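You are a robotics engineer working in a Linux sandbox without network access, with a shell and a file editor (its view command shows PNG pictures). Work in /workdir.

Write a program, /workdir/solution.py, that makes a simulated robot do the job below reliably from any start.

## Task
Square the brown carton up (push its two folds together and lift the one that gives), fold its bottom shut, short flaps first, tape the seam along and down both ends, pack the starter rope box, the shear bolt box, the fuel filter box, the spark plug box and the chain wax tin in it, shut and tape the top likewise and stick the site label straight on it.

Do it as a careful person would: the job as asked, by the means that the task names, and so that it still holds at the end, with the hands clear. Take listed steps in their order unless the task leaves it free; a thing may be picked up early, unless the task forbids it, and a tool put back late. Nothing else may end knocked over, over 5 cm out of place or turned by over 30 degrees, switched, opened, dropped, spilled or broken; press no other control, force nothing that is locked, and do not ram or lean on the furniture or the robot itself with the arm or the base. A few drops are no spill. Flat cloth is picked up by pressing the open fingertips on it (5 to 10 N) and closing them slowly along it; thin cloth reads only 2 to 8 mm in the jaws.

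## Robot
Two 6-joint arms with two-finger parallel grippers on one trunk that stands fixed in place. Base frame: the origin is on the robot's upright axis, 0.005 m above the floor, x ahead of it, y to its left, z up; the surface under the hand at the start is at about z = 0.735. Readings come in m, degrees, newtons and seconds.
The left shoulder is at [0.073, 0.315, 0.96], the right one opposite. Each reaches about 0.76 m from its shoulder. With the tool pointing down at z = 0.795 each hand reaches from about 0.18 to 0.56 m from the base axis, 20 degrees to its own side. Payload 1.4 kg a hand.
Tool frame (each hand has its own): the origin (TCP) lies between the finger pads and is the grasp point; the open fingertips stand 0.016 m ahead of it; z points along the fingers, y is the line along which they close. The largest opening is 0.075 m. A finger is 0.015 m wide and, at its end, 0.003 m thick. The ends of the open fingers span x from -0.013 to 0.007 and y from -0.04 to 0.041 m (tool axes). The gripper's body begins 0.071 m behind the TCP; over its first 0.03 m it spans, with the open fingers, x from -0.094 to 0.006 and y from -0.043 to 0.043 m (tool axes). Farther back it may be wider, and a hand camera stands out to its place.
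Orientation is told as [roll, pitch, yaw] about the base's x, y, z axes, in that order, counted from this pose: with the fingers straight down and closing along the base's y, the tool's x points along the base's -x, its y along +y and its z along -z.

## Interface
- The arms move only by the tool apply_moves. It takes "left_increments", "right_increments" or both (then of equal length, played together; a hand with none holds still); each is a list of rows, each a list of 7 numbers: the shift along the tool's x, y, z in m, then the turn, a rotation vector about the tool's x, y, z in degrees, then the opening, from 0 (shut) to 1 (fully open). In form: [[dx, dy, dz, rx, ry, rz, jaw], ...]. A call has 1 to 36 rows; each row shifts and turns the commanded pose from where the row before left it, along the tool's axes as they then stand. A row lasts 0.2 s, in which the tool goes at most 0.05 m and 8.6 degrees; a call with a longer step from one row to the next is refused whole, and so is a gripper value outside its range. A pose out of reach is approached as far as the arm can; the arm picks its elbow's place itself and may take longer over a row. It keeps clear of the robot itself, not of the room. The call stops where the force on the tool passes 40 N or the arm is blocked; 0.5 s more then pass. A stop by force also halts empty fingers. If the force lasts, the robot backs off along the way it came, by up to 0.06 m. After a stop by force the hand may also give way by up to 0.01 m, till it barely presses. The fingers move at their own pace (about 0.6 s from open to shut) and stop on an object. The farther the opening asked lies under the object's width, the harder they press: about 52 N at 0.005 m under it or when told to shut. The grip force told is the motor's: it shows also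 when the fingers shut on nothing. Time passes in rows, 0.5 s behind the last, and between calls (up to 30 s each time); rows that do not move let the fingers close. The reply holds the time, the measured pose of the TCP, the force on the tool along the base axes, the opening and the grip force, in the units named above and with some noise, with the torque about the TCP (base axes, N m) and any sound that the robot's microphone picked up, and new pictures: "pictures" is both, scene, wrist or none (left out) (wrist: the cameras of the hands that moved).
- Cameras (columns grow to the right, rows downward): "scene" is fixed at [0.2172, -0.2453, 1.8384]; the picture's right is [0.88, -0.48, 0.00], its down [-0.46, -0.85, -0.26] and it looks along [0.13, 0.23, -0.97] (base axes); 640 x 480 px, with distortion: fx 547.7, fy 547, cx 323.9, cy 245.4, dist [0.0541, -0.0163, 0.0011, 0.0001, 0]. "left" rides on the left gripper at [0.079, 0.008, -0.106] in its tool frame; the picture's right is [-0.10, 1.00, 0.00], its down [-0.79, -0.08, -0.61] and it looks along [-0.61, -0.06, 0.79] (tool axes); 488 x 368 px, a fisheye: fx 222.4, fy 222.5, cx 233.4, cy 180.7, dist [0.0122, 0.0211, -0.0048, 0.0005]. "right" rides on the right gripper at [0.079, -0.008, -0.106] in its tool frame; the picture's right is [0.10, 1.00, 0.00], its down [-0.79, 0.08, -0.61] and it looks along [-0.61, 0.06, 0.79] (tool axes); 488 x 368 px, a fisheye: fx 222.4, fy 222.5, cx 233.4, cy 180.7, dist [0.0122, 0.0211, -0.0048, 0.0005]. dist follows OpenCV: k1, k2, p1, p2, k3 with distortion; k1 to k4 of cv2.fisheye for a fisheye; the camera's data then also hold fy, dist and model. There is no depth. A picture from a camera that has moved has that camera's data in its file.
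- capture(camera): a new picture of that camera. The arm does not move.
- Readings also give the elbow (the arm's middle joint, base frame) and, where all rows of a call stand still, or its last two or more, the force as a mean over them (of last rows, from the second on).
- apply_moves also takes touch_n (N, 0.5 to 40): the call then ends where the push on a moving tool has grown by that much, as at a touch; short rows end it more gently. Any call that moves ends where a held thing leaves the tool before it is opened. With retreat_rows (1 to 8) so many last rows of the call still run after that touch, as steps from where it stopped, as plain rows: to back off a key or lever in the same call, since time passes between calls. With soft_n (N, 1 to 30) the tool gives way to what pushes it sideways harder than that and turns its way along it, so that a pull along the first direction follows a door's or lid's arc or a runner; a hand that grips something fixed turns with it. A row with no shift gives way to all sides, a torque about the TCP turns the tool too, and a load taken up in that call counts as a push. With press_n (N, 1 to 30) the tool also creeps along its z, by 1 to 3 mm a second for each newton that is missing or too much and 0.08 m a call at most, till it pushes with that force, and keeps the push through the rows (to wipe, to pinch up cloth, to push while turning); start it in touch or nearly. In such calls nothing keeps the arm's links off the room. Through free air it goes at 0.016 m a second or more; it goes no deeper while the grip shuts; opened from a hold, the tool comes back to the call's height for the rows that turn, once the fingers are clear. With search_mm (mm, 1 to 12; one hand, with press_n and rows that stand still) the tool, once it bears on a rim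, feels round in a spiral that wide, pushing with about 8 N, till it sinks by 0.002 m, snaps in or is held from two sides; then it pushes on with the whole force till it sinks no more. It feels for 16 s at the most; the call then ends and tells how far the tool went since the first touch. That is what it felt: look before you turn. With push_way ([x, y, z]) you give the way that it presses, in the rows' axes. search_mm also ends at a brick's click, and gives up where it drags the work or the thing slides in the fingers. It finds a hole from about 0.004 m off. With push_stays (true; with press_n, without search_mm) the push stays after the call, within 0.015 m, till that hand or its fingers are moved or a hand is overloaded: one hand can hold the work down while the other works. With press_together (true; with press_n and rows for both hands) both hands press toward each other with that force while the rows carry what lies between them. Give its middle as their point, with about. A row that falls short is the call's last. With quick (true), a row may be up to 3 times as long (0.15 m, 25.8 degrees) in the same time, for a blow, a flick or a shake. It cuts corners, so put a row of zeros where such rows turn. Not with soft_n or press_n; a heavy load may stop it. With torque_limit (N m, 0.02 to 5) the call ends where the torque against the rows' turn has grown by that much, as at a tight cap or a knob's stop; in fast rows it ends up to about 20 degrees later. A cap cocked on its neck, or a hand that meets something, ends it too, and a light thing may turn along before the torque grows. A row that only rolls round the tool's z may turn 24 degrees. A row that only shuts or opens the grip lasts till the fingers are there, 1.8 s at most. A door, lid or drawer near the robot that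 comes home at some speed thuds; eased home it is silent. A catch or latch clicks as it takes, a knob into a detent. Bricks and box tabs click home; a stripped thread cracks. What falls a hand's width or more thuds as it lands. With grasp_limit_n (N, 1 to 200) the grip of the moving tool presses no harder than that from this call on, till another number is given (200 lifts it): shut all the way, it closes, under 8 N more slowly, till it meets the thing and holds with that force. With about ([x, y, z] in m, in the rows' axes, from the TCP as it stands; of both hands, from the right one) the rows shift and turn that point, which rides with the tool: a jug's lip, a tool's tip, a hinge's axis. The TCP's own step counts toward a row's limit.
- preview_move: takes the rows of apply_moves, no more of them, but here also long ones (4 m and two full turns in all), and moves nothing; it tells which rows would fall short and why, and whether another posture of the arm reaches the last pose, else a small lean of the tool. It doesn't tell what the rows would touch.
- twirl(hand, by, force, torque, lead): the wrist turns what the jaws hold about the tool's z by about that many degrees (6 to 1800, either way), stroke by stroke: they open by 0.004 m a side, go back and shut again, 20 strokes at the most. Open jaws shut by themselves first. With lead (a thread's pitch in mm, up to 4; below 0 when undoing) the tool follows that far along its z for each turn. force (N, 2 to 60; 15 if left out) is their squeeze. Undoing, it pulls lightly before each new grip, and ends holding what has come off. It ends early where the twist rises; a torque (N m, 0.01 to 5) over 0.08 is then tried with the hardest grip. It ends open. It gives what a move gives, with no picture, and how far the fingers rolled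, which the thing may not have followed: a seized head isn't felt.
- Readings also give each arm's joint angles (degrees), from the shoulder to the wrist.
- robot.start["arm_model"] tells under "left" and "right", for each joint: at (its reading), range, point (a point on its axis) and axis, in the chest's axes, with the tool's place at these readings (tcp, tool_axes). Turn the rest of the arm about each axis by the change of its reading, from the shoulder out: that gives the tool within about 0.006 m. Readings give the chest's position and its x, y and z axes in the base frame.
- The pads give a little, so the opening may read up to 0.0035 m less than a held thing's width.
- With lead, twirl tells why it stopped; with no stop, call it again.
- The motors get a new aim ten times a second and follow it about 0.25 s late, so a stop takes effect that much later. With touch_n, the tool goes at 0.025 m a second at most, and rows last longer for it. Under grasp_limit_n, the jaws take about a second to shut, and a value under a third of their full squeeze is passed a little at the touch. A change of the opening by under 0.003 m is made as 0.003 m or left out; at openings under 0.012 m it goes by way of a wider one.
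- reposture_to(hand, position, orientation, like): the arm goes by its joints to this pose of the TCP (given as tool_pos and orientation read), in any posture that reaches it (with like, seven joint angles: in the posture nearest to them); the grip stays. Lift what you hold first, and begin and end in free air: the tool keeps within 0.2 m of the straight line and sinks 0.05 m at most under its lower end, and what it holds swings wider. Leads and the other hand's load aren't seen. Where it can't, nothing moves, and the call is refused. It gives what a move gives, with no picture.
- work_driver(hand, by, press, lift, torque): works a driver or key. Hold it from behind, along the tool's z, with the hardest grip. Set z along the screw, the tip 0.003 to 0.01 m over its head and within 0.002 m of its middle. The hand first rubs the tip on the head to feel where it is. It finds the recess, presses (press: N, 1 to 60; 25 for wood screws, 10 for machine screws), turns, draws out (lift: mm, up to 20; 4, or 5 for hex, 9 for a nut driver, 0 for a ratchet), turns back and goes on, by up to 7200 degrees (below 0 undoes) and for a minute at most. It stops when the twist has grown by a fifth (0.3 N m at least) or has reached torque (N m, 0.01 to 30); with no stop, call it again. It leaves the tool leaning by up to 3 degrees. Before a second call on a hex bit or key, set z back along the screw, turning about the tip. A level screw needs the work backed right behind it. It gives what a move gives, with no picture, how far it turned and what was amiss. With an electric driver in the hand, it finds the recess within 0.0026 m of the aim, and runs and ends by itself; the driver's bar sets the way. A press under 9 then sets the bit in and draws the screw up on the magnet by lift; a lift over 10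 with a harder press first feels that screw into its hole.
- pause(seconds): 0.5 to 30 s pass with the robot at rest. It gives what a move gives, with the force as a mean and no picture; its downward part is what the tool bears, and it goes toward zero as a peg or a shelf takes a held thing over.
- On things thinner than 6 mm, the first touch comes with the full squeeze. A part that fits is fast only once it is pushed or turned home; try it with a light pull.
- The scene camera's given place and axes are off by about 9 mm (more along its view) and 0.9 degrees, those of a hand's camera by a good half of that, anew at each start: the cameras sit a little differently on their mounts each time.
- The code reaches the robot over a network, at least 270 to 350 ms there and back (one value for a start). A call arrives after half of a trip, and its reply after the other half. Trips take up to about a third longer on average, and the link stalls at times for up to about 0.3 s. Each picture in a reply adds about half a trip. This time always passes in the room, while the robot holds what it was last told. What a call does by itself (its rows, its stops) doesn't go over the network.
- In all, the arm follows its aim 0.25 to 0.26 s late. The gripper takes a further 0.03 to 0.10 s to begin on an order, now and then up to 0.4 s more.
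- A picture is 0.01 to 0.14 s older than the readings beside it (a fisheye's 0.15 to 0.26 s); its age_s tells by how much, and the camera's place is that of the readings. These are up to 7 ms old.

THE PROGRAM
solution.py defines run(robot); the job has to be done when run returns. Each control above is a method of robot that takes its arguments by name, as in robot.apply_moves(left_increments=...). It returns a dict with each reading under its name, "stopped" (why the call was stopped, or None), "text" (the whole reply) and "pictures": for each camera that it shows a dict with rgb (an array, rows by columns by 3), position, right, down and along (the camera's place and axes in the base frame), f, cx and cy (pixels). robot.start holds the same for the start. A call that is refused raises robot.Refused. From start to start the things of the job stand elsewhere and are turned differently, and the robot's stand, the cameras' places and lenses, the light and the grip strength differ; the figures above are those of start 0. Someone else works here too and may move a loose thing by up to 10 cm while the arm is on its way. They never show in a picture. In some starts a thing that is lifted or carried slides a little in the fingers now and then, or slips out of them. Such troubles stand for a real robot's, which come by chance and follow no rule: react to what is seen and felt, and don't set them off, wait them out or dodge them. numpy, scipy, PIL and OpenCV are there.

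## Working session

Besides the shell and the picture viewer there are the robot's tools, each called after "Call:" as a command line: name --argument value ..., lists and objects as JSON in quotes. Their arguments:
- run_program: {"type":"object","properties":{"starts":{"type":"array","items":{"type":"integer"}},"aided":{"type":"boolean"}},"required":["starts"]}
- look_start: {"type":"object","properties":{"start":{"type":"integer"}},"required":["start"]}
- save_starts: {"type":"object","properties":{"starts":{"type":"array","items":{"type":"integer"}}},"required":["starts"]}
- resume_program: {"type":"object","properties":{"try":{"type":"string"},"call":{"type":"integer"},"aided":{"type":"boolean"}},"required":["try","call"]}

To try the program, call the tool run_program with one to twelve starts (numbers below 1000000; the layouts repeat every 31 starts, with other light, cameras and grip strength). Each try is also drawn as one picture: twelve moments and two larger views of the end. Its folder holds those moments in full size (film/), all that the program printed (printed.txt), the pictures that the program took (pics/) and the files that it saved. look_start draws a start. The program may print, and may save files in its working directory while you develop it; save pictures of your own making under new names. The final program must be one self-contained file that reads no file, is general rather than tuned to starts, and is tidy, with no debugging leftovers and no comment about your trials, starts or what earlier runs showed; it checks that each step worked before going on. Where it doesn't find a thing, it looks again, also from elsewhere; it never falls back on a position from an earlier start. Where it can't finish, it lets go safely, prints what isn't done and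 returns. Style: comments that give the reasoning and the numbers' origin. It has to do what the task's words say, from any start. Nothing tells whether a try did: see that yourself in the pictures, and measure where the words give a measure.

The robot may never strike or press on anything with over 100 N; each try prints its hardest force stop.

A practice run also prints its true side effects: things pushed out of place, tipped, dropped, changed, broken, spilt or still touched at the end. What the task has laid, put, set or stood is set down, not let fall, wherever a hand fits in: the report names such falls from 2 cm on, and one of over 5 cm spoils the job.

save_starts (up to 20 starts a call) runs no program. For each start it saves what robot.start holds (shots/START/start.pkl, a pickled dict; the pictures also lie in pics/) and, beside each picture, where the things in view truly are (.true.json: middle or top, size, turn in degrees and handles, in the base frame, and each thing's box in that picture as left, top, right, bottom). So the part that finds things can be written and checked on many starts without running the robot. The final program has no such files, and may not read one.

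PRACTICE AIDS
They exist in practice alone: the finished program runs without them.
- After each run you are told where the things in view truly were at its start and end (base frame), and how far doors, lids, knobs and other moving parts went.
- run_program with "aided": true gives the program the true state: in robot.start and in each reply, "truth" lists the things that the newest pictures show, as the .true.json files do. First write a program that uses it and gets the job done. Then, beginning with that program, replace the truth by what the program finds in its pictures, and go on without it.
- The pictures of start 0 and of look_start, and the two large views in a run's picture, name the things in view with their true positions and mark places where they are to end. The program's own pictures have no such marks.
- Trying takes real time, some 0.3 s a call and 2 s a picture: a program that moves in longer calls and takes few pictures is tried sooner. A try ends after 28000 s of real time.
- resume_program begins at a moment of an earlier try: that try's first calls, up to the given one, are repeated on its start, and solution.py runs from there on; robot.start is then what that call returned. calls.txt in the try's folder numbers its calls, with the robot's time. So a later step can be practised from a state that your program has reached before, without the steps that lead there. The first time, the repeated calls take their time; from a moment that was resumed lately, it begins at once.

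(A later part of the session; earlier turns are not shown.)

```bash
cd /workdir && cat src/i_squaring.py src/j_spots.py src/z_run.py
```

```text
# ---------------------------------------------------------------- squaring the carton up

# The carton lies on one long wall. Its left fold stays on the table; the right one rises. Shut
# fingertips hardly slide on card or table, so they land first, push only then, and follow the card.
FLAT = LONG + SHORT + CARD
# As the tube goes over to the left it is slid to the right, so that it stays above where it lay.
SLIDE = 0.085
SQUARE_ENOUGH = 77  # from here the short flaps push the walls square as they go down
# A crease springs back by some 50 degrees: from 135 to about square. The stages give the corner's
# angle, the share of the slide, and how hard the right fold is pushed to the left and down.
SQUARING = [(40, 0, 6.5, 1.5), (55, 0, 4.5, 1.5), (70, 0, 3.5, 1.5), (85, 0.4, 3.5, 2), (100, 1, 3, 2),
            (107, 1, 3, 7), (120, 1, 2, 8), *[(145, 1, 1, 9)] * 12, (120, 1, 0, 3), (100, 1, 0, 0)]


def diagonal(corner):
    """From the left fold's hinge to the right one's."""
    return np.array([LONG + SHORT * cos(corner), 0, SHORT * sin(corner)])


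def left_fold(pose, corner=2):
    """A frame on the table under the lying carton's left fold, x to the right and y away."""
    return pose @ shift(-diagonal(corner)[0] / 2)


def off(aim, way, force=NO_FORCE):
    """An aim moved some way; it pushes only if a force is given."""
    return Aim(shift(*way) @ aim.pose, aim.gap, force, aim.at)


def touching(frame, place, attitude, point=FINGERTIP, force=NO_FORCE, gap=0.0):
    """The aim that puts a point of the fingers at a place, all told in a frame."""
    return Aim(frame @ shift(*place - apply(attitude, point)) @ attitude, gap, frame[:3, :3] @ force,
               np.array(point))


def squaring_paths(frame, goal, corner, arm):
    """On the flat carton a push has a lever of only 3 mm to open it, and none at all if it bears on
    the card's outer edges. So each hand pokes its fold with one corner of its tips, tilted such that
    this is as high as the hinge when they stand on the table: 4 mm on the left, 9 mm on the right.
    The right hand is open, so that its other finger can bear down on the tube once it leans over."""
    stages = [(max(angle, corner), between(frame, goal, share), np.array([push, 0, press]))
              for angle, share, push, press in SQUARING]

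    def stopping(pitch, lean):
        def at(there, x, z, force=NO_FORCE):
            return touching(there, [x, 0, z], hand(0 * Z, 103, pitch, lean), [0.006, -0.002, TIP], force)
        # The tips stand on the table while the wall is a ramp; later the hand draws back from it.
        x = -0.004 - CARD * sin(corner)
        return [at(frame, x, 0.08), *[at(frame, x, 0.003)] * 2,
                *(at(there, x, 0.003, push[0] * (X - Z) / 2 - 2 * Z) if angle < 80 else
                  at(there, -0.007 - 0.0024 * max(angle - 100, 0), 0.012, push[0] * X * (angle < 110))
                  for angle, there, push in stages), at(goal, -0.04, 0.07)]

    def pushing(pitch, lean):
        gap = 0.017 / sin(lean) / cos(pitch)  # the upper tip is 17 mm higher than the lower one

        def at(there, angle, x, z=0.0, force=NO_FORCE):
            return touching(there, diagonal(angle) + [x, 0, CARD * (angle < AJAR) + z],
                            hand(0 * Z, 103, pitch, lean), [-0.009, -gap / 2, TIP], force, gap)
        return [at(frame, corner, 0.012, 0.08), at(frame, corner, 0.007 + 0.012 * (corner > AJAR)),
                at(frame, corner, -0.008 * (corner < AJAR)),
                *(at(there, angle, 0, 0, -push) for angle, there, push in stages),
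                at(goal, 80, 0.03, 0.05)]

    if arm.side > 0:
        paths = [stopping(pitch, -44) for pitch in (20, 10, 30, 40)]
    else:
        paths = [pushing(*tilt) for tilt in ((32, 24), (34, 17), (29, 30))]
    return [(k / 1000, path) for k, path in enumerate(paths)]


def sliding_paths(start, end, arm):
    """A fingertip grips the card about three times as well as the table does."""
    for pitch, out, far in itertools.product((20, 30, 40, 5), (0.15, 0.11), (-0.03, 0.03)):
        def on(frame, height, force=NO_FORCE):
            return touching(frame, [-out * arm.side, far, 0.013 + height], hand(0 * Z, 90, pitch), force=force)
        drag = 1.2 * unit(change_of(start, end)[:3]) - 2 * Z
        yield abs(pitch - 20) / 1e4 + (0.15 - out) / 50, [
            on(start, 0.09), on(start, 0), on(start, 0, -2 * Z), on(end, 0, drag), on(end, 0), on(end, 0.07)]


def squaring_needs(bench):
    fold = left_fold(np.eye(4))
    return [Need(arm, squaring_paths(fold, fold @ shift(SLIDE), 2, arm)) for arm in bench.arms]


def place_to_square_up(bench):
    """Where the flat carton should lie for both hands to have room at its folds, and one to raise it."""
    carton, blocks, across = bench.carton, bench.fixtures(), turn(Z, CROSSWISE)
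    tube = carton.at(left_fold(across) @ shift(SLIDE + LONG / 2))
    tube.corner = 90
    needs = squaring_needs(bench)
    pinches = [Need(arm, [(cost, carried(inv(across), path[:7]))
                          for cost, path in raising_paths(tube, ahead(tube.pose), arm)]) for arm in bench.arms]

    def room_for(pose):
        # The near flaps may hang over the table's edge, but not the walls.
        spare = standing_room(bench, carton, [pose], overhang=0.055)[0] + 0.005
        if spare > 0:
            spare = min(spare, room_at(pose, needs, blocks) - 0.003)
        return min(spare, max(room_at(pose, [need], blocks) for need in pinches)) if spare > 0 else spare

    changes = itertools.product(np.arange(-5, 6) * 0.02, np.arange(-5, 3) * 0.025, (0, -8, 8))
    return choose([(np.hypot(x, y) / 50 + abs(yaw) / 8000 + 0.004 * bool(x or y or yaw),
                    carton.pose @ placed(x, y, 0, yaw)) for x, y, yaw in changes], room_for,
                  "square the carton up")


def make_room(bench):
    """Put aside what lies round the carton, and slide it to where it can be squared up."""
    carton = bench.carton
    for _ in range(4):
        pose = place_to_square_up(bench)
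        LOG('  slide', change_of(carton.pose, pose)[[0, 1, 5]])
        make_way(bench, [hull(carton, pose, -0.003)], pose, squaring_needs(bench))
        if np.allclose(pose, carton.pose):
            return
        bench.move(bench.reach_for_carton(lambda arm: sliding_paths(carton.pose, pose, arm),
                                        "slide the carton"), speed=0.06)
        carton.pose = pose
        bench.find(carton, bench.look())


def break_open(bench, stop, poke):
    """Push the flat carton's folds together and lift the right one. The card first comes up as one
    stiff plate, and gives at 12 to 20 N. Tells whether it did."""
    left, right = bench.arms
    way = bench.carton.pose[:3, :3]
    bench.move({arm: [arm.aim._replace(force=-3.5 * Z)] for arm in bench.arms})
    poke = off(poke, (right.pose - right.aim.pose)[2, 3] * Z, way @ [-2, 0, -1])
    bench.move({right: [poke]}, speed=0.02)

    def squeeze(*stages):
        """The left tips bear on the table, whose friction takes half the push."""
        bench.move({left: [stop._replace(force=way @ (force * (X - Z) / 2 - 2 * Z)) for _, force in stages],
                    right: [off(poke, way @ (fold - flat), -force * way @ unit(fold))
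                            for fold, force in stages]}, speed=0.05)
        return norm(left.tip - right.tip)

    flat = diagonal(2)
    raised = unit(diagonal(36)) * norm(flat)
    rigid = squeeze((flat, 6), (raised, 7))
    gave = any(squeeze((raised, force)) < rigid - 0.008 for force in range(11, 27, 3))
    LOG('gave', gave, norm(bench.right.aim.force), STATE(bench))
    if not gave:
        squeeze((raised, 7), (flat, 6), (flat, 0))
    return gave


def square_up(bench):
    """Open the tube, and bend it so far past square that it springs back to square."""
    carton = bench.carton
    if carton.corner < AJAR:
        make_room(bench)
    goal = left_fold(carton.pose, carton.corner) @ shift(SLIDE * (carton.corner < 45))
    paths = bench.reach_for_carton(
        lambda arm: squaring_paths(left_fold(carton.pose, carton.corner), goal, carton.corner, arm),
        "square the carton up")
    bench.move({arm: path[:2] for arm, path in paths.items()}, speed=0.06, grasp_limit_n=200)
    if carton.corner > AJAR or break_open(bench, *(path[2] for path in paths.values())):
        bench.move({arm: path[2 + (carton.corner < AJAR):] for arm, path in paths.items()}, speed=0.06)
        carton.corner, carton.pose = 85, goal @ shift(diagonal(85)[0] / 2)
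    else:
        bench.move({arm: path[1::-1] for arm, path in paths.items()}, speed=0.06)
    bench.find(carton, bench.look())
    if carton.corner < SQUARE_ENOUGH:
        raise Failed("the carton does not stay square")


# ---------------------------------------------------------------- moving the carton

# Each piece of work wants the carton at a spot of its own: with its long side pointing away from
# the robot, or across. A need is an arm's choice of paths for that work, in the carton's frame.
LENGTHWISE, CROSSWISE = 0, -90
Need = namedtuple("Need", "arm options load", defaults=(Load(),))
ENOUGH = 0.008
MOVE_COST = 0.01  # so much more room is worth moving the carton for


def turned_to(pose, yaw, period=180):
    """Of the poses that differ by half turns, or by quarter turns, the one nearest to a yaw."""
    return pose @ turn(Z, period * round((yaw - yaw_of(pose)) / period))


def ahead(pose):
    return turned_to(pose, 0, 90)


def options_at(spot, need):
    return [(cost, carried(spot, path)) for cost, path in need.options]


def room_at(spot, needs, blocks):
    spare = AMPLE
    for need in needs:
        if spare > 0:
            spare = min(spare, best_room(need.arm, options_at(spot, need), blocks, need.load))
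    return spare


def with_later(spare, spot, later, blocks):
    """Needs that could be met elsewhere count only once there is enough room for the others."""
    return min(spare, max(room_at(spot, later, blocks), 0) + ENOUGH) if spare > ENOUGH else spare


def make_way(bench, keep_out, spot=np.eye(4), needs=(), things=None):
    """Put aside the loose things that lie in some blocks or leave no room for some needs."""
    staying = bench.fixtures()
    swept = [each for need in needs for each in swept_by(
        need.arm, best_path(need.arm, options_at(spot, need), staying, need.load) or [], need.load)]
    least = min(room_at(spot, needs, staying), ENOUGH)
    for thing in things or bench.loose:
        if thing.pose is None:
            continue
        if (distance_to(keep_out, balls_on(thing.blocks())) < ENOUGH
                or room_at(spot, needs, staying + thing.blocks()) < least):
            LOG('  park', thing.name)
            persist(put, bench, thing, parking_places(bench, thing, keep_out + swept))
        staying += thing.blocks()


def hull(carton, pose, margin):
    at, half = block(*carton.boxes[0], pose)
    return at, half + margin


def standing_room(bench, carton, poses, keep_free=(), overhang=0.02):
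    """The room round the carton at each of some poses; it may overhang the table by a little."""
    around = moved(np.array(poses), balls_on([block(*carton.boxes[0])]))
    return np.minimum(distance_to([*bench.fixtures(), *keep_free], around) - 0.005,
                      bench.on_table(around).min(1) + overhang)


def spots_for(bench, carton, yaw, keep_free=()):
    """Where the carton can stand. A spot costs more the farther off and the tighter it is, and for
    each loose thing that lies there."""
    spots = np.array([placed(x, y, 0, yaw + turned) for x in np.arange(0.28, 0.57, 0.02)
                      for y in np.arange(-0.3, 0.31, 0.025) for turned in range(-36, 37, 6)])
    spare = standing_room(bench, carton, spots, keep_free)
    spots, spare = spots[spare > 0.005], spare[spare > 0.005]
    costs = (np.maximum(AMPLE - spare, 0) + norm((spots - carton.pose)[:, :3, 3]) / 60
             + np.abs(wrap(yaw_of(spots) - yaw)) / 3e4)
    for thing in bench.loose:
        if thing.pose is not None:
            costs += (0.004 if thing is bench.gun else 0.002) * (distance_to([hull(carton, np.eye(4), 0.05)],
                                          moved(inv(spots), balls_on(thing.blocks()))) < 0)
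    return list(zip(costs, spots))


def rolling(carton, goal, angles):
    """The frames of the carton's far lower edge as it is tipped over that and drawn to a goal."""
    start = ahead(carton.pose)
    far = apply(inv(start) @ carton.pose, carton.faces)[..., 0].max()
    return np.array([between(start @ shift(far), goal @ shift(-carton.body[2, 3]), np.interp(angle, [15, 75], [0, 1]))
                     @ turn(Y, angle) @ shift(-far) for angle in angles])


def raising_paths(carton, goal, arm):
    """A hand pinches the lying carton's upper flap and swings it up. It cannot come in level, so
    its jaws grip lightly, and close as the flap turns in line with them."""
    edge = shift(-HEIGHT / 2 - FLAP, -SHORT / 2 * cos(carton.corner), 2 * carton.body[2, 3] - CARD / 2)
    angles = np.array([0, 0, 0, 0, 10, 20, 32, 45, 57, 68, 79, 90, 90, 90, 90, 90, 90])
    rolled = rolling(carton, goal, angles) @ edge
    rolled[0] = rolled[0] @ shift(-0.04)
    rolled[2:-5, 2, 3] += 0.004
    rolled[-1, 2, 3] += 0.055
    for dip in (35, 45, 55):
        askew = np.maximum(dip - angles, 0)
        across = 0.026 * sin(askew) / cos(askew)  # how much of the opening the flap takes up
        frames = rolled @ turn(Y, askew - 90) @ np.array([shift(width / 2) for width in across])
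        gaps = [across[0] + 0.037] * 2 + [0] * 11 + [0.04] * 4
        for pitch, along in itertools.product((25, 40, 10, 50), (0, 0.035, -0.035)):
            yield (dip - 35) / 3000 + abs(pitch - 25) / 1e4 + abs(along) / 20, list(map(
                Aim, frames @ hand([0, along, -0.026], -90 * arm.side, pitch), gaps))


def tipping_paths(carton, goal, arm):
    """Two fingertips hold the taped carton by its side walls, nearer than its middle, so that its
    own weight swings it over. Of shut fingers, only the tips' corner on the camera's side is rubber,
    and it touches only if they are slanted by less than about 40 degrees."""
    # The carton's angle, its lift, the squeeze, and how far the fingertips are off its walls.
    stages = [(0, 0.07, 0, 0.05), (0, 0, 0, 0.02), (0, 0, 0, 0), (0, 0, 13, 0),
              *((angle, 0.015, 13, 0) for angle in np.linspace(8, 72, 7)), (78, 0.002, 13, 0),
              (90, -0.001, 8, 0), (90, -0.001, 0, 0), (90, 0, 0, 0.03), (90, 0.04, 0, 0.06)]
    tips = [shift(z=lift) @ frame @ shift(-0.025, arm.side * (SHORT / 2 + 0.002 + out), carton.body[2, 3])
            @ turn(Y, -angle) for frame, (angle, lift, _, out)
            in zip(rolling(carton, goal, [stage[0] for stage in stages]), stages)]
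    for first, less, slant in itertools.product((50, 35, 20), (60, 35, 10), (22, 28, 34, 40)):
        yield (60 - less) / 2e4 + (slant - 22) / 2000, [
            Aim(tip @ turn(Y, less * angle / 90 - first) @ hand(0 * Z, -90 * arm.side, 90 - slant), 0,
                -arm.side * squeeze * tip[:3, 1] + 0.5 * Z * (lift > 0))
            for tip, (angle, lift, squeeze, _) in zip(tips, stages)]


def tipping_needs(bench, carton):
    """For a carton to be tipped about where it is."""
    return [Need(arm, list(tipping_paths(carton, ahead(carton.pose), arm))) for arm in bench.arms]


def tip_over(bench, yaw, needs=(), later=()):
    """Roll the carton a quarter turn away from the robot, to a spot that suits some needs. The bare
    tube would fold up between two hands, so that is raised by a flap."""
    carton, blocks = bench.carton, bench.fixtures()
    paths_for, teams = ((tipping_paths, [bench.arms]) if carton.taped else
                        (raising_paths, [[arm] for arm in bench.arms]))

    def tipping(spot, arms):
        return [Need(arm, list(paths_for(carton, ahead(spot), arm))) for arm in arms]

    def room_for(plan):
        spare = room_at(plan[0], needs, blocks)
        if spare > 0:
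            spare = min(spare, room_at(np.eye(4), tipping(*plan), blocks))
        return with_later(spare, plan[0], later, blocks)

    tipped = carton.tipped(ahead(carton.pose))
    plans = [(cost + abs(change[5]) / 1e4, (spot, arms)) for cost, spot in spots_for(bench, tipped, yaw)
             for change in [change_of(ahead(carton.pose), ahead(spot))]
             if norm(change[:2]) < 0.16 and abs(change[5]) < 25 for arms in teams]
    spot, arms = choose(plans, room_for, "tip the carton")
    LOG('  tip', spot[:2, 3], int(yaw_of(spot)), [arm.name for arm in arms])
    make_way(bench, [hull(carton, carton.pose, 0), hull(tipped, spot, 0.025)], needs=tipping(spot, arms))
    paths = bench.reach_for_carton(lambda arm: paths_for(carton, ahead(spot), arm), "tip the carton", arms)
    try:
        bench.move(paths, speed=0.08, grasp_limit_n=10)
    except Failed as trouble:
        print(f"While tipping the carton, {trouble}.")
        recover(bench)
    before, after = carton.at(carton.pose), carton.tipped(ahead(spot))
    carton.become(after)
    views = bench.views_of(carton.body[:3, 3], bench.arms)
    carton.become(max((after, before), key=lambda state: state.best_fit(views, bench.free_for(carton)).match))
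    bench.find(carton, views)
    if not np.allclose(carton.tilt, after.tilt):
        raise Failed("the carton did not tip over")


def way_to(bench, goal):
    """Poses that lead the standing carton to a goal, if need be in a bow round what is fixed."""
    carton, shares = bench.carton, np.linspace(0, 1, 9)
    straight = [between(carton.pose, goal, share) for share in shares]
    ways = [(np.hypot(x, y) / 20, [shift(x * sin(180 * share), y * sin(180 * share)) @ pose
                                   for share, pose in zip(shares, straight)])
            for x, y in itertools.product((0, -0.025, 0.025, -0.05, 0.05), repeat=2)]
    return rate(ways, lambda way: standing_room(bench, carton, way[1:], overhang=0.07).min() + 0.005).option


def turning_paths(tops):
    """A hand pinches an upright long flap and takes the carton's top through some poses."""
    for side, along, back, pitch in itertools.product((1, -1), (0, 0.03, -0.03), (0, 180), (25, 10, 40)):
        grasp = hand([along, side * (SHORT + CARD) / 2, 0.04], back, pitch)
        first, last = tops[0] @ grasp, tops[-1] @ grasp
        yield abs(along) / 20 + abs(pitch - 25) / 1e4, [
            Aim(shift(z=0.09) @ first, 0.04), Aim(first, 0.04),
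            *(Aim(shift(z=0.004) @ top @ grasp, 0) for top in tops),
            Aim(last, 0), *[Aim(last, 0.04)] * 3, Aim(shift(z=0.08) @ last, 0.04)]


def drag_toward(bench, goal):
    """Take the standing carton by a long flap, as far toward a goal as one grasp will go."""
    carton = bench.carton
    ways = list(filter(None, (way_to(bench, goal @ turn(Z, half)) for half in (0, 180))))

    def best(blocks):
        options = [(cost + abs(change_of(way[0], way[-1])[5]) / 1e4 + extra, (arm, path, way[:count]))
                   for way in ways for count, extra in ((9, 0), (7, 0.01), (5, 0.011), (3, 0.02))
                   for cost, path in turning_paths([pose @ shift(z=carton.top[2, 3])
                                                    for pose in [carton.pose, *way[1:count]]])
                   for arm in bench.arms]
        return choose(options, lambda option: room(*option[:2], blocks), "turn the carton")

    arm, path, way = best(bench.fixtures())
    ways = [way]
    make_way(bench, [hull(carton, pose, 0.01) for pose in way[1:]] + [hull(carton, goal, 0.02)])
    (arm, path), = bench.reach_for(carton, lambda: dict([best(bench.obstacles(carton))[:2]])).items()
    bench.move({arm: path[:2]}, speed=0.08)
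    bench.move({arm: [path[1]._replace(gap=0)]}, grasp_limit_n=30)
    if not 0.001 < arm.gap < 2 * CARD:
        raise Failed("the fingers missed the flap")
    try:
        bench.move({arm: path[2:]}, speed=0.08)
    finally:
        carton.pose = upright(arm.pose @ inv(path[1].pose) @ carton.pose)
    bench.find(carton, bench.look())


def bring(bench, yaw, needs, later=(), keep_free=()):
    """Get the standing carton to a spot that suits some needs, and if it can later ones too."""
    carton, blocks = bench.carton, bench.fixtures()

    def room_for(spot):
        return with_later(room_at(spot, needs, blocks), spot, later, blocks)

    for moves in range(6):
        here = turned_to(carton.pose, yaw)
        spots = [(cost + MOVE_COST * (1 + moves / 2), spot)
                 for cost, spot in spots_for(bench, carton, yaw, keep_free) if carton.flaps[0] < 25]
        if abs(wrap(yaw_of(here) - yaw)) < 42 and standing_room(bench, carton, [here], keep_free)[0] > -0.005:
            spots.append((0, here))
        spot = choose(spots, room_for, "work at the carton")
        LOG('  spot', spot[:2, 3], int(yaw_of(spot)), room_for(spot), 'here' if spot is here else '')
        if spot is here:
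            return make_way(bench, [], here, needs)
        drag_toward(bench, spot)
    raise Failed("the carton does not get to where the hands can work at it")


# ---------------------------------------------------------------- the job

def stand_up(bench):
    if not bench.carton.stands:
        if bench.carton.corner < SQUARE_ENOUGH:
            square_up(bench)
        tip_over(bench, CROSSWISE, later=short_flap_needs(bench, FLAP + HEIGHT))


def fold_short_flaps(bench):
    bring(bench, CROSSWISE, short_flap_needs(bench, bench.carton.top[2, 3]))
    fold_flaps(bench, short_flap_paths, [1, 3], 90)


def fold_long_flaps(bench, last):
    """With them goes the hold by which the carton is moved, so its spot has to suit what follows."""
    height, shut = bench.carton.top[2, 3], bench.carton.at(np.eye(4))
    shut.flaps[:4] = 90
    needs = taping_needs(bench, height) + long_flap_needs(bench, height)
    if last:
        bring(bench, LENGTHWISE, needs + label_needs(bench, height),
              keep_free=[block(*box, bench.gun.home) for box in GUN_BOXES])
    else:
        bring(bench, LENGTHWISE, needs + tipping_needs(bench, shut))
    fold_flaps(bench, long_flap_paths, [0, 2], 48)


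def turn_over(bench):
    carton = bench.carton
    if carton.taped and carton.stands:
        tip_over(bench, LENGTHWISE, tipping_needs(bench, carton.tipped(np.eye(4))))
    if not carton.stands:
        tip_over(bench, LENGTHWISE)


def stand_clear(bench):
    bench.travel({arm: Aim(arm.links(SURVEY[0])[-1], 0.03) for arm in bench.arms})


STEPS = [("look round", Bench.survey),
         ("square the carton up", square_up),
         ("stand it on end", stand_up),
         ("fold the bottom's short flaps", fold_short_flaps),
         ("fold the bottom's long flaps", fold_long_flaps, False),
         ("tape the bottom", tape_seam),
         ("lay the tape gun down", lay_gun_down, True),
         ("turn the carton over", turn_over),
         *((f"pack the {name}", lambda bench, k: pack(bench, bench.goods[k]), k) for k, name in enumerate(GOODS)),
         ("fold the top's short flaps", fold_short_flaps),
         ("fold the top's long flaps", fold_long_flaps, True),
         ("tape the top", tape_seam),
         ("put the tape gun back", lay_gun_down, False),
         ("stick the label on", stick_label),
         ("take the hands away", stand_clear)]


def run(robot):
    bench = Bench(robot)
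    for k, (_, step, *arguments) in enumerate(STEPS):
        try:
            persist(step, bench, *arguments)
        except Failed as trouble:
            print(f"Giving up, since {trouble}. Not done:", "; ".join(name for name, *_ in STEPS[k:]))
            return
```

```bash
cd /workdir && sed -n 180,194p src/b_motion.py && sed -n 1,62p src/c_cameras.py && cat src/k_flaps.py src/l_taping.py src/m_packing.py src/n_label.py
```

```text
            except Failed:
                pass  # a stop by force has itself put the command there
            arm.aim = Aim(arm.pose, arm.aim.gap)

    def swing(self, ways, gap=None):
        """Take arms through joint angles, one set of them a row."""
        return self.move({arm: [Aim(pose, gap) for pose in arm.links(way)[:, -1]]
                          for arm, way in ways.items()}, speed=0.5)

    def look(self, arms=None):
        """New views from the hands' cameras. A picture is up to 0.26 s old and the arm trails by
        as much again, so the arms first stand still."""
        arms = arms or self.arms
        reply = self.move({arm: [arm.aim] for arm in arms}, pictures="wrist")
        return [View(reply["pictures"][arm.name], arm, self.arms) for arm in arms]


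# ---------------------------------------------------------------- the cameras and their calibration

def camera_pose(picture):
    pose = shift(*picture["position"])
    axes = np.column_stack([picture["right"], picture["down"], picture["along"]])
    pose[:3, :3] = Rotation.from_matrix(axes).as_matrix()
    return pose


class View:
    """A picture from a hand's fisheye camera, with the state of both arms when it was taken."""

    def __init__(self, picture, arm, arms):
        self.rgb = np.ascontiguousarray(picture["rgb"], np.uint8)
        self.focal = np.array([picture["f"], picture["fy"]])
        self.centre = np.array([picture["cx"], picture["cy"]])
        self.lens = np.r_[picture["dist"][::-1], 1]
        self.arm = arm
        self.states = {each: (each.joints - each.zero_error, each.gap) for each in arms}
        self.loads = {each: each.load for each in arms}
        self.maps = {}
        self.place()

    def joints(self, arm):
        return self.states[arm][0] + arm.zero_error

    def place(self):
        self.pose = self.arm.links(self.joints(self.arm))[-1] @ self.arm.mount
        self.inverse = inv(self.pose)

    def project(self, points):
        return self.pixels(apply(self.inverse, points))

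    def pixels(self, points):
        """Where points of the camera's frame show."""
        angle = np.minimum(np.arctan2(norm(points[..., :2]), points[..., 2]), 1.6)
        radius = angle * np.polyval(self.lens, angle ** 2)
        return unit(points[..., :2]) * radius[..., None] * self.focal + self.centre

    def rays(self, pixels):
        flat = (pixels - self.centre) / self.focal
        angles = np.linspace(0, 1.6, 400)
        angle = np.interp(norm(flat), angles * np.polyval(self.lens, angles ** 2), angles)[..., None]
        return np.concatenate([unit(flat) * np.sin(angle), np.cos(angle)], -1)


def features(view, sisters):
    """SIFT features as rays and descriptors. What stays dark in all pictures of one camera is its
    own gripper or the lens's rim, and is left out."""
    usual = np.percentile([other.rgb[..., 1] for other in sisters], 85, axis=0)
    free = cv2.erode(np.uint8(usual > 0.6 * np.median(usual)), np.ones((9, 9)))
    sift = cv2.SIFT_create(1500, contrastThreshold=0.015)
    points, marks = sift.detectAndCompute(cv2.cvtColor(view.rgb, cv2.COLOR_RGB2GRAY), free)
    # OpenCV's doubling of the picture moves its key points by a quarter of a pixel.
    return (view.rays(np.array([point.pt for point in points]) - 0.25),
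            np.sqrt(marks / marks.sum(1, keepdims=True)))


def matches(one, two, pose_one, pose_two):
    """Index pairs of features that look alike and agree with one motion of the camera."""


# ---------------------------------------------------------------- folding the flaps

WAY_BACK = 6  # so many of a path's last aims let the flap rise again


def on_flap(top, arm, half, angle, force, pitch, yaw, out=0.0):
    """A fingertip 55 mm up the outer face of the flap on an arm's side, pushing square to it."""
    flap = top @ shift(y=arm.side * half) @ turn(X, arm.side * angle)
    tip = apply(flap, [0, arm.side * (CARD + out + 0.0075 * abs(cos(pitch + angle))), 0.054])
    return Aim(hand(tip, yaw_of(top) - arm.side * yaw, pitch), 0, -arm.side * force * flap[:3, 1])


def short_flap_paths(top, arm):
    """Bent right down into the carton, the short flaps spring back to level. The bare tube would
    slip sideways off the fingers' shells and fold up, so each hand starts astride its flap and
    pushes with a rubber pad. Half way it shuts and rolls its straight side toward the hinge."""
    for yaw in (90, 82, 74):
        def at(angle, force, out=0.0, astride=0.0):
            pitch = np.interp(angle, [0, 45, 61, 90, 140, 155], [35, 42, 46, 36, 23, 16])
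            aim = on_flap(top @ shift(z=-CARD), arm, LONG / 2, angle, force, pitch, yaw,
                          out - 0.0075 * astride * cos(pitch + angle))
            gap = 0.036 * astride
            rolled = turn(Z, -arm.side * 90 * astride) @ turn(Y, -15 * astride)
            return aim._replace(pose=aim.pose @ shift(0.005 * astride, 0, TIP) @ rolled
                                @ shift(0, -arm.side * gap / 2, -TIP), gap=gap)
        yield (90 - yaw) / 3000, [
            off(at(0, 0, 0.012, 1), 0.06 * Z), at(0, 0, 0.012, 1), at(0, 0, 0, 1),
            *(at(angle, min(1 + angle / 12, 4.5), 0, np.interp(angle, [45, 61], [1, 0]))
              for angle in (6, 25, 45, 53, 61, 80, 100, 120, 140, 155)),
            at(140, 1), at(120, 0), at(100, 0), at(75, 0), at(50, 0, 0.03), at(35, 0, 0.06)]


def long_flap_paths(top, arm):
    for yaw in (75, 90, 60):
        def at(angle, force, out=0.0):
            pitch = np.interp(angle, [45, 80], [40, 50]) + max(75 - yaw, 0) / 3
            return on_flap(top, arm, SHORT / 2, angle, force, pitch, yaw, out)
        yield abs(yaw - 75) / 5000, [
            off(at(0, 0, 0.06), 0.05 * Z), at(0, 0, 0.02), at(0, 0),
            *(at(angle, min(2 + angle / 6, 8)) for angle in range(10, 91, 10)), at(90, 10),
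            at(75, 2), at(65, 0), at(55, 0), at(40, 0, 0.03), at(20, 0, 0.04), at(0, 0, 0.05)]


def short_flap_needs(bench, height):
    return [Need(arm, list(short_flap_paths(placed(0, 0, height, 90), arm))) for arm in bench.arms]


def long_flap_needs(bench, height):
    return [Need(arm, list(long_flap_paths(shift(z=height), arm))) for arm in bench.arms]


def fold_flaps(bench, paths_for, which, angle):
    """Fold the flaps on both sides. Held down for some seconds, a crease springs back less."""
    carton = bench.carton
    paths = bench.reach_for_carton(lambda arm: paths_for(ahead(carton.top), arm), "fold the flaps")
    bench.move({arm: path[:-WAY_BACK] for arm, path in paths.items()}, speed=0.055, rest=25)
    short_by = max(arm.miss[2] for arm in bench.arms)
    LOG('  folded', STATE(bench), TRUE())
    bench.move({arm: path[-WAY_BACK:] for arm, path in paths.items()}, speed=0.06)
    carton.flaps[which] = angle
    bench.find(carton, bench.look())
    if short_by > 0.025 or carton.flaps[which].min() < angle - 20:
        raise Failed("the flaps did not go down")


# ---------------------------------------------------------------- taping

TAB = 0.046  # the leaflet shows the tape about this far down each end
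Stroke = namedtuple("Stroke", "start far_wall onto_top first_part along round_edge near_wall cut away")
# The gun's slant from the upright has to keep its side plate off the far edge, which a skew helps,
# and its blade and roll off the near one. With cost: the slants at both walls, and the skew.
GUN_TILTS = [((far - 12) / 1500 + (48 - near) / 2000, (far, near, skew))
             for far, skew in ((12, 8), (15, 11), (18, 14)) for near in (48, 43)]


def stroke_for(top, seat, far, near, skew):
    """The roller's way up the far wall, along the seam and down the near wall, where the gun is
    tilted until the blade bites. Pushing round a corner, it would slip back; so it goes free there."""
    def at(x, z, slant, yaw=0.0, push=(0, 0)):
        attitude = turn(Z, yaw) @ turn(X, 90) @ turn(Z, slant - 90) @ inv(seat)
        return touching(top, [x, 0, z], attitude, apply(seat, ROLLER), [push[0], 0, push[1]], None)

    wall, level = LONG / 2 + CARD + ROLLER_RADIUS, CARD + ROLLER_RADIUS - 0.002
    over = 22 + (far - 12) * 1.5
    return Stroke(
        [at(wall + 0.012, 0.045, over + 5, -skew), at(wall + 0.016, 0, far + 6, -skew),
         at(wall + 0.014, -TAB, far + 3, -skew), at(wall - 0.002, -TAB, far, -skew),
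         *[at(wall - 0.002, -TAB, far, -skew, (-6.5, 0))] * 2],
        [at(wall - 0.002, -0.025, far + 1, -skew, (-6.5, 0)), at(wall - 0.002, -0.005, far + 5, -skew, (-6, 0)),
         at(wall, 0.006, far + 8, -skew / 2), at(wall, level + 0.012, over + 6)],
        [at(0.099, level + 0.012, over + 2), at(0.098, level, over + 2),
         *[at(0.098, level, over + 2, 0, (0, -5))] * 2],
        [at(0.055, level, over - 2, 0, (0, -10))],
        [at(-0.095, level, near, 0, (0, -10))],
        [at(-0.104, level, near, 0, (0, -8)), at(-0.104, level, near),
         at(-wall - 0.01, level + 0.004, near), at(-wall - 0.01, -0.018, near),
         *[at(-wall, -0.018, near, 0, (2, 0))] * 2],
        [at(-wall, -0.012, near, 0, (4.5, 0)), at(-wall, -TAB, near, 0, (5, 0))],
        [at(-wall, -TAB, 34, 0, (5, 0)), at(-wall - 0.005, -TAB - 0.003, 22, 0, (4, 0))],
        [at(-wall - 0.005, -TAB, 22), at(-wall - 0.03, -TAB, 22), at(-wall - 0.025, 0.04, 32)])


def shutting_paths(top):
    """The open fingers land on both long flaps and close as they press them down."""
    for yaw, pitch in itertools.product((-40, -30, -50), (40, 32, 48)):
        def at(angle, force, height=0.0):
            y, z = apply(turn(X, angle), [0, CARD, 0.06])[1:]
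            gap = min((SHORT + 2 * y - 0.003) / cos(yaw), OPENING)
            return touching(top, [-0.052, 0, z + height - 0.003], hand(0 * Z, yaw, pitch), [0.006, 0, TIP], -force * Z, gap)
        yield (abs(yaw + 40) + abs(pitch - 40)) / 5000, [
            at(48, 0, 0.05), at(48, 0), *(at(angle, (angle - 48) / 4) for angle in range(55, 91, 7)), at(90, 17)]


def steadying_paths(top):
    """A fingertip bears on the taped part of the left flap."""
    for yaw, pitch in itertools.product((-75, -60, -90, -45), (38, 48, 28)):
        def at(height, force=0):
            return touching(top, [0.04, 0.045, CARD + height - 0.003], hand(0 * Z, yaw, pitch), [0.006, 0, TIP], -force * Z)
        yield (abs(yaw + 75) + abs(pitch - 38)) / 5000, [off(at(0.05), 0.05 * top[:3, 1]), at(0.02), at(0), at(0, 12)]


def stroke_paths(top, seat):
    return [(cost, sum(stroke_for(top, seat, *tilt), [])) for cost, tilt in GUN_TILTS]


def taping_needs(bench, height):
    top, load = shift(z=height), bench.gun.as_load(Gun.grasp(), np.eye(4))
    return [Need(bench.right, stroke_paths(top, load.seat), load),
            Need(bench.left, list(shutting_paths(top))), Need(bench.left, list(steadying_paths(top)))]


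def tape_seam(bench):
    """The left hand holds the flaps shut and the carton still while the right one runs the gun."""
    left, right = bench.arms
    carton = bench.carton
    make_way(bench, [], ahead(carton.pose), taping_needs(bench, carton.top[2, 3]), bench.goods)
    blocks = bench.obstacles(carton, bench.gun)
    take_for(bench, bench.gun, lambda load: best_room(right, stroke_paths(ahead(carton.top), load.seat), blocks, load))

    def gun_tilt():
        return choose(GUN_TILTS, lambda tilt: room(right, sum(stroke_for(ahead(carton.top), right.load.seat, *tilt), []), blocks),
                      "run the tape gun")

    shut = bench.reach_for(carton, lambda: {
        left: choose_path(left, shutting_paths(ahead(carton.top)), blocks, "hold the flaps shut"),
        right: stroke_for(ahead(carton.top), right.load.seat, *gun_tilt()).start})[left]
    gauge(bench, right)
    top, tilt = ahead(carton.top), gun_tilt()
    steady = choose_path(left, steadying_paths(top), blocks, "hold the carton")

    def roll(*parts, feel=0 * Z):
        """Do parts of the stroke. Where they end against the carton, that tells its place."""
        nonlocal top
        stroke = stroke_for(top, right.load.seat, *tilt)
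        reply = bench.move({right: [aim for part in parts for aim in getattr(stroke, part)]}, speed=0.045)
        LOG('  ', parts[0], reply["heard"].count("rip"), "snap" in reply["heard"], STATE(bench, [right]))
        top = top @ shift(*feel * (right.miss @ top[:3, :3]))
        return reply["heard"]

    bench.move({left: shut}, speed=0.05, grasp_limit_n=200)
    LOG('   shut', tilt, STATE(bench, [left]), TRUE())
    top = shift(*left.miss[:2]) @ top
    roll("start", feel=X)
    roll("far_wall")
    roll("onto_top", feel=Z)
    roll("first_part")
    bench.move({left: [off(shut[-1], 0 * Z), off(shut[-1], 0.03 * Z), off(shut[-1], 0.05 * Z + 0.1 * top[:3, 1]), steady[0]]})
    roll("along")
    bench.move({left: steady}, speed=0.06)
    roll("round_edge", feel=X)
    roll("near_wall")
    roll("cut", "away")
    bench.move({left: steady[::-1]})
    carton.flaps[:4], carton.taped = 90, True
    bench.find(carton, bench.look())


def lay_gun_down(bench, anywhere):
    """Back to where it lay, give or take a little; for the time being, another place will do."""
    gun = bench.gun
    places = [(np.hypot(x, y) / 5, gun.home @ shift(x, y)) for x, y in itertools.product((0, -0.015, 0.015), repeat=2)]
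    if anywhere:
        places += [(cost + AMPLE, pose) for cost, pose in
                   parking_places(bench, gun, [hull(bench.carton, bench.carton.pose, 0.03)])]
    put(bench, gun, places)
    astray = change_of(gun.home, gun.pose)
    if not anywhere and (norm(astray[:3]) > 0.033 or norm(astray[3:]) > 18):
        raise Failed("the tape gun is not back in its place")


# ---------------------------------------------------------------- packing

# The short flaps sweep both ends of the carton, so everything goes lengthwise into its middle: the
# bolts on the rope at the far wall, the tin on the filter, the plug at the near wall. For each: its
# place across the carton, the height of its foot, and the lean that keeps the wedge of the fingers
# off what is beside them. A leaning box is set on one edge and settles as the jaws open.
SLOTS = {"starter rope box": (0.044, 0, 22), "shear bolt box": (0.049, 0.024, 21),
         "fuel filter box": (-0.051, 0, -22), "spark plug box": (-0.007, 0, 5),
         "chain wax tin": (-0.015, 0.038, -5)}
FLOOR = 1.5 * CARD  # one layer of flaps in the middle, two at the ends


def packing_paths(spot, load):
    """Down through the middle of the carton, and over to the thing's place only near the end.
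    High up, the wrist cannot point straight down."""
    good = load.thing
    across, foot, lean = SLOTS[good.name]
    foot += FLOOR + good.width / 2 * abs(sin(lean))
    for half, along, away in itertools.product((0, 180), (0, -0.003, 0.003, -0.006, 0.006), (0, 0.7)):
        yield abs(along) / 2, [
            Aim(spot @ shift(along, across * share, foot + height) @ turn(X, lean * share + away * pitch)
                @ turn(Z, half) @ inv(load.seat) @ turn(Y, -pitch), good.width + 0.007)
            for height, share, pitch in ((0.21 - foot, 0, 20), (0.11 - foot, 0, 7), (0.045, 1, 0),
                                         (0.008, 1, 0), (0, 1, 0))]


def packing_needs(goods):
    loads = [good.as_load(good.grasp(), np.eye(4)) for good in goods]
    return [Need(load.thing.arm, [option for option in packing_paths(np.eye(4), load) if not option[0]], load)
            for load in loads]


def pack(bench, good):
    arm, carton = good.arm, bench.carton

    def best_for(load, brush=0.012):
        """The upright flaps give way, so the hand may brush them."""
        return rate(packing_paths(turned_to(carton.pose, CROSSWISE), load),
                    lambda path: min(room(arm, path, bench.fixtures(), load),
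                                     room(arm, path, carton.blocks(), load) + brush))

    if good.pose is None or not carton.holds(good.pose):
        if not arm.load.thing:
            bring(bench, CROSSWISE, packing_needs([good]),
                  packing_needs(bench.goods[bench.goods.index(good) + 1:]) + short_flap_needs(bench, carton.top[2, 3]))
        # Jaws that lean against a box's sides would tilt it.
        take_for(bench, good, lambda load: best_for(load, 0.005).score if abs(load.seat[1, 1]) > 0.999 else -1)
        bench.reach_for(carton, lambda: {arm: held(needed(best_for(arm.load).option, f"pack the {good.name}"))})
        gauge(bench, arm)
        set_down(bench, arm, needed(best_for(arm.load).option, f"pack the {good.name}"))
        DBG('packed')
        LOG(INSIDE(bench))
        if not carton.holds(good.pose):
            raise Failed(f"the {good.name} is not in the carton")
    good.pose = None


# ---------------------------------------------------------------- the label

# The label is pinched by its faces, at the end that stands out of the feeder. The fingers dip by a
# little more than their wedge, so that they can bring that end down on the carton; the rest of the
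# label then hangs at HANG degrees. The hand may be turned in the label's plane and lie on either side.
PINCH, DIP, HANG = -0.043, 30, 43
LABEL_GRIPS = [(abs(yaw) / 6000, turn(Y, DIP) @ hand(0 * Z, yaw - roll, 0, roll))
               for yaw in (15, 0, -15, -30, -45, -60) for roll in (90, -90)]
LABEL_PLACES = [(np.hypot(x, y) / 8, shift(x, y, CARD)) for x in (0, 0.02, 0.04, -0.02, -0.04) for y in (0, 0.025)]


def peeling_path(label, grip):
    return [Aim(label.pose @ shift(PINCH + x, 0, z - 0.003) @ grip, gap) for x, z, gap in (
        (-0.04, 0.03, 0.03), (-0.03, 0, 0.03), (0, 0, 0.03), (-0.03, 0, 0), (-0.04, 0.03, 0), (-0.04, 0.11, 0))]


def laying_path(place, grip):
    """The label's far end lands first and the rest is swung down about it; the fingers draw out."""
    def at(angle, gap=0.0, x=0.0, y=0.0, z=0.0):
        return Aim(place @ shift(LABEL_HALF[0] + x, y, z) @ turn(Y, angle) @ shift(PINCH - LABEL_HALF[0])
                   @ turn(Y, -angle) @ grip, gap)
    return [at(HANG, z=0.05), *(at(angle) for angle in (HANG, 30, 17, 5)),
            *[at(5, 0.012, z=0.004)] * 3, at(5, 0.012, -0.032, 0, 0.006), at(5, 0.012, -0.032, 0.1, 0.03)]


def dabbing_paths(place, spots):
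    """Two fingertips press on each of some spots."""
    for yaw, pitch in itertools.product((80, 65, 95, 50), (30, 40, 50)):
        def at(x, y, z, force=0):
            return touching(place, [x, y, z - 0.003], hand(0 * Z, yaw, pitch), [0.006, 0, TIP], -force * Z, 0.019)
        yield abs(yaw - 80) / 5000 + (pitch - 30) / 5000, [
            at(*spots[0], 0.05),
            *(at(*spot, *how) for spot in spots for how in ((0.012, 0), (0, 0), (0, 6), (0, 6), (0, 0), (0.012, 0))),
            at(*spots[-1], 0.05)]


def label_grips(bench, blocks):
    return [(cost + AMPLE - min(spare, AMPLE), grip) for cost, grip in LABEL_GRIPS
            for spare in [room(bench.left, peeling_path(bench.label, grip), blocks, Load())] if spare > 0]


def label_needs(bench, height):
    grips = label_grips(bench, bench.obstacles(bench.label, bench.carton, *bench.loose))
    return [Need(bench.left, [(cost + extra, laying_path(shift(z=height) @ place, grip))
                              for cost, grip in grips for extra, place in LABEL_PLACES[1::4]]),
            Need(bench.right, list(dabbing_paths(shift(z=height), [(0.08, 0.05)])))]


def stick_label(bench):
    left, right = bench.arms
    carton, label = bench.carton, bench.label

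    def best_place(grip):
        return rate(LABEL_PLACES, lambda place: room(left, laying_path(ahead(carton.top) @ place, grip),
                                                     bench.obstacles(carton), Load()))

    if not left.load.blocks:
        grip = choose(label_grips(bench, bench.obstacles(label)), lambda grip: best_place(grip).room, "take the label")
        path = bench.reach_for(label, lambda: {left: peeling_path(label, grip)})[left]
        bench.move({left: path[:3]}, speed=0.05)
        bench.move({left: [path[2]._replace(gap=0)]}, grasp_limit_n=20)
        bench.move({left: path[3:]}, speed=0.04)
        hanging = [block(0, 0.1, -0.04, 0.04, -0.01, 0.01, inv(grip) @ turn(Y, HANG))]
        left.load = Load(seat=inv(grip), blocks=hanging, balls=balls_on(hanging))
        DBG('peeled')
    grip = inv(left.load.seat)
    place = needed(best_place(grip).option, "lay the label")
    bench.find(carton, bench.views_of(carton.top[:3, 3], [right], 0.33, 15))
    lay = bench.reach_for(carton, lambda: {left: laying_path(ahead(carton.top) @ place, grip)})[left]
    place = ahead(carton.top) @ place
    bench.move({left: lay[:5]}, speed=0.05)
    left.load = Load()
    # The right hand holds the label's middle down while the left one comes off its glue.
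    spots = [(0.038, 0), (0, 0), *itertools.product((-0.038, 0, 0.038), (0, -0.024, 0.024))]
    dabs = choose_path(right, dabbing_paths(place, spots), bench.obstacles(carton), "press the label on")
    bench.travel({right: dabs[0]})
    bench.move({right: dabs[:11]}, speed=0.05)
    bench.move({left: lay[5:]}, speed=0.04)
    bench.move({right: dabs[11:]}, speed=0.05)
    views = bench.views_of(place[:3, 3], bench.arms, 0.33)
    bench.find(carton, views)
    found = fit(views, lambda v: {"white": apply(place @ placed(v[0], v[1], 0, v[2]), LABEL_SHEET)}, [0, 0, 0],
                [0.02, 0.02, 10], FROM_AFAR)
    LOG('  label', found, wrap(yaw_of(place) + found.values[2] - yaw_of(carton.pose), 90), G.truth.get('site label'))
```

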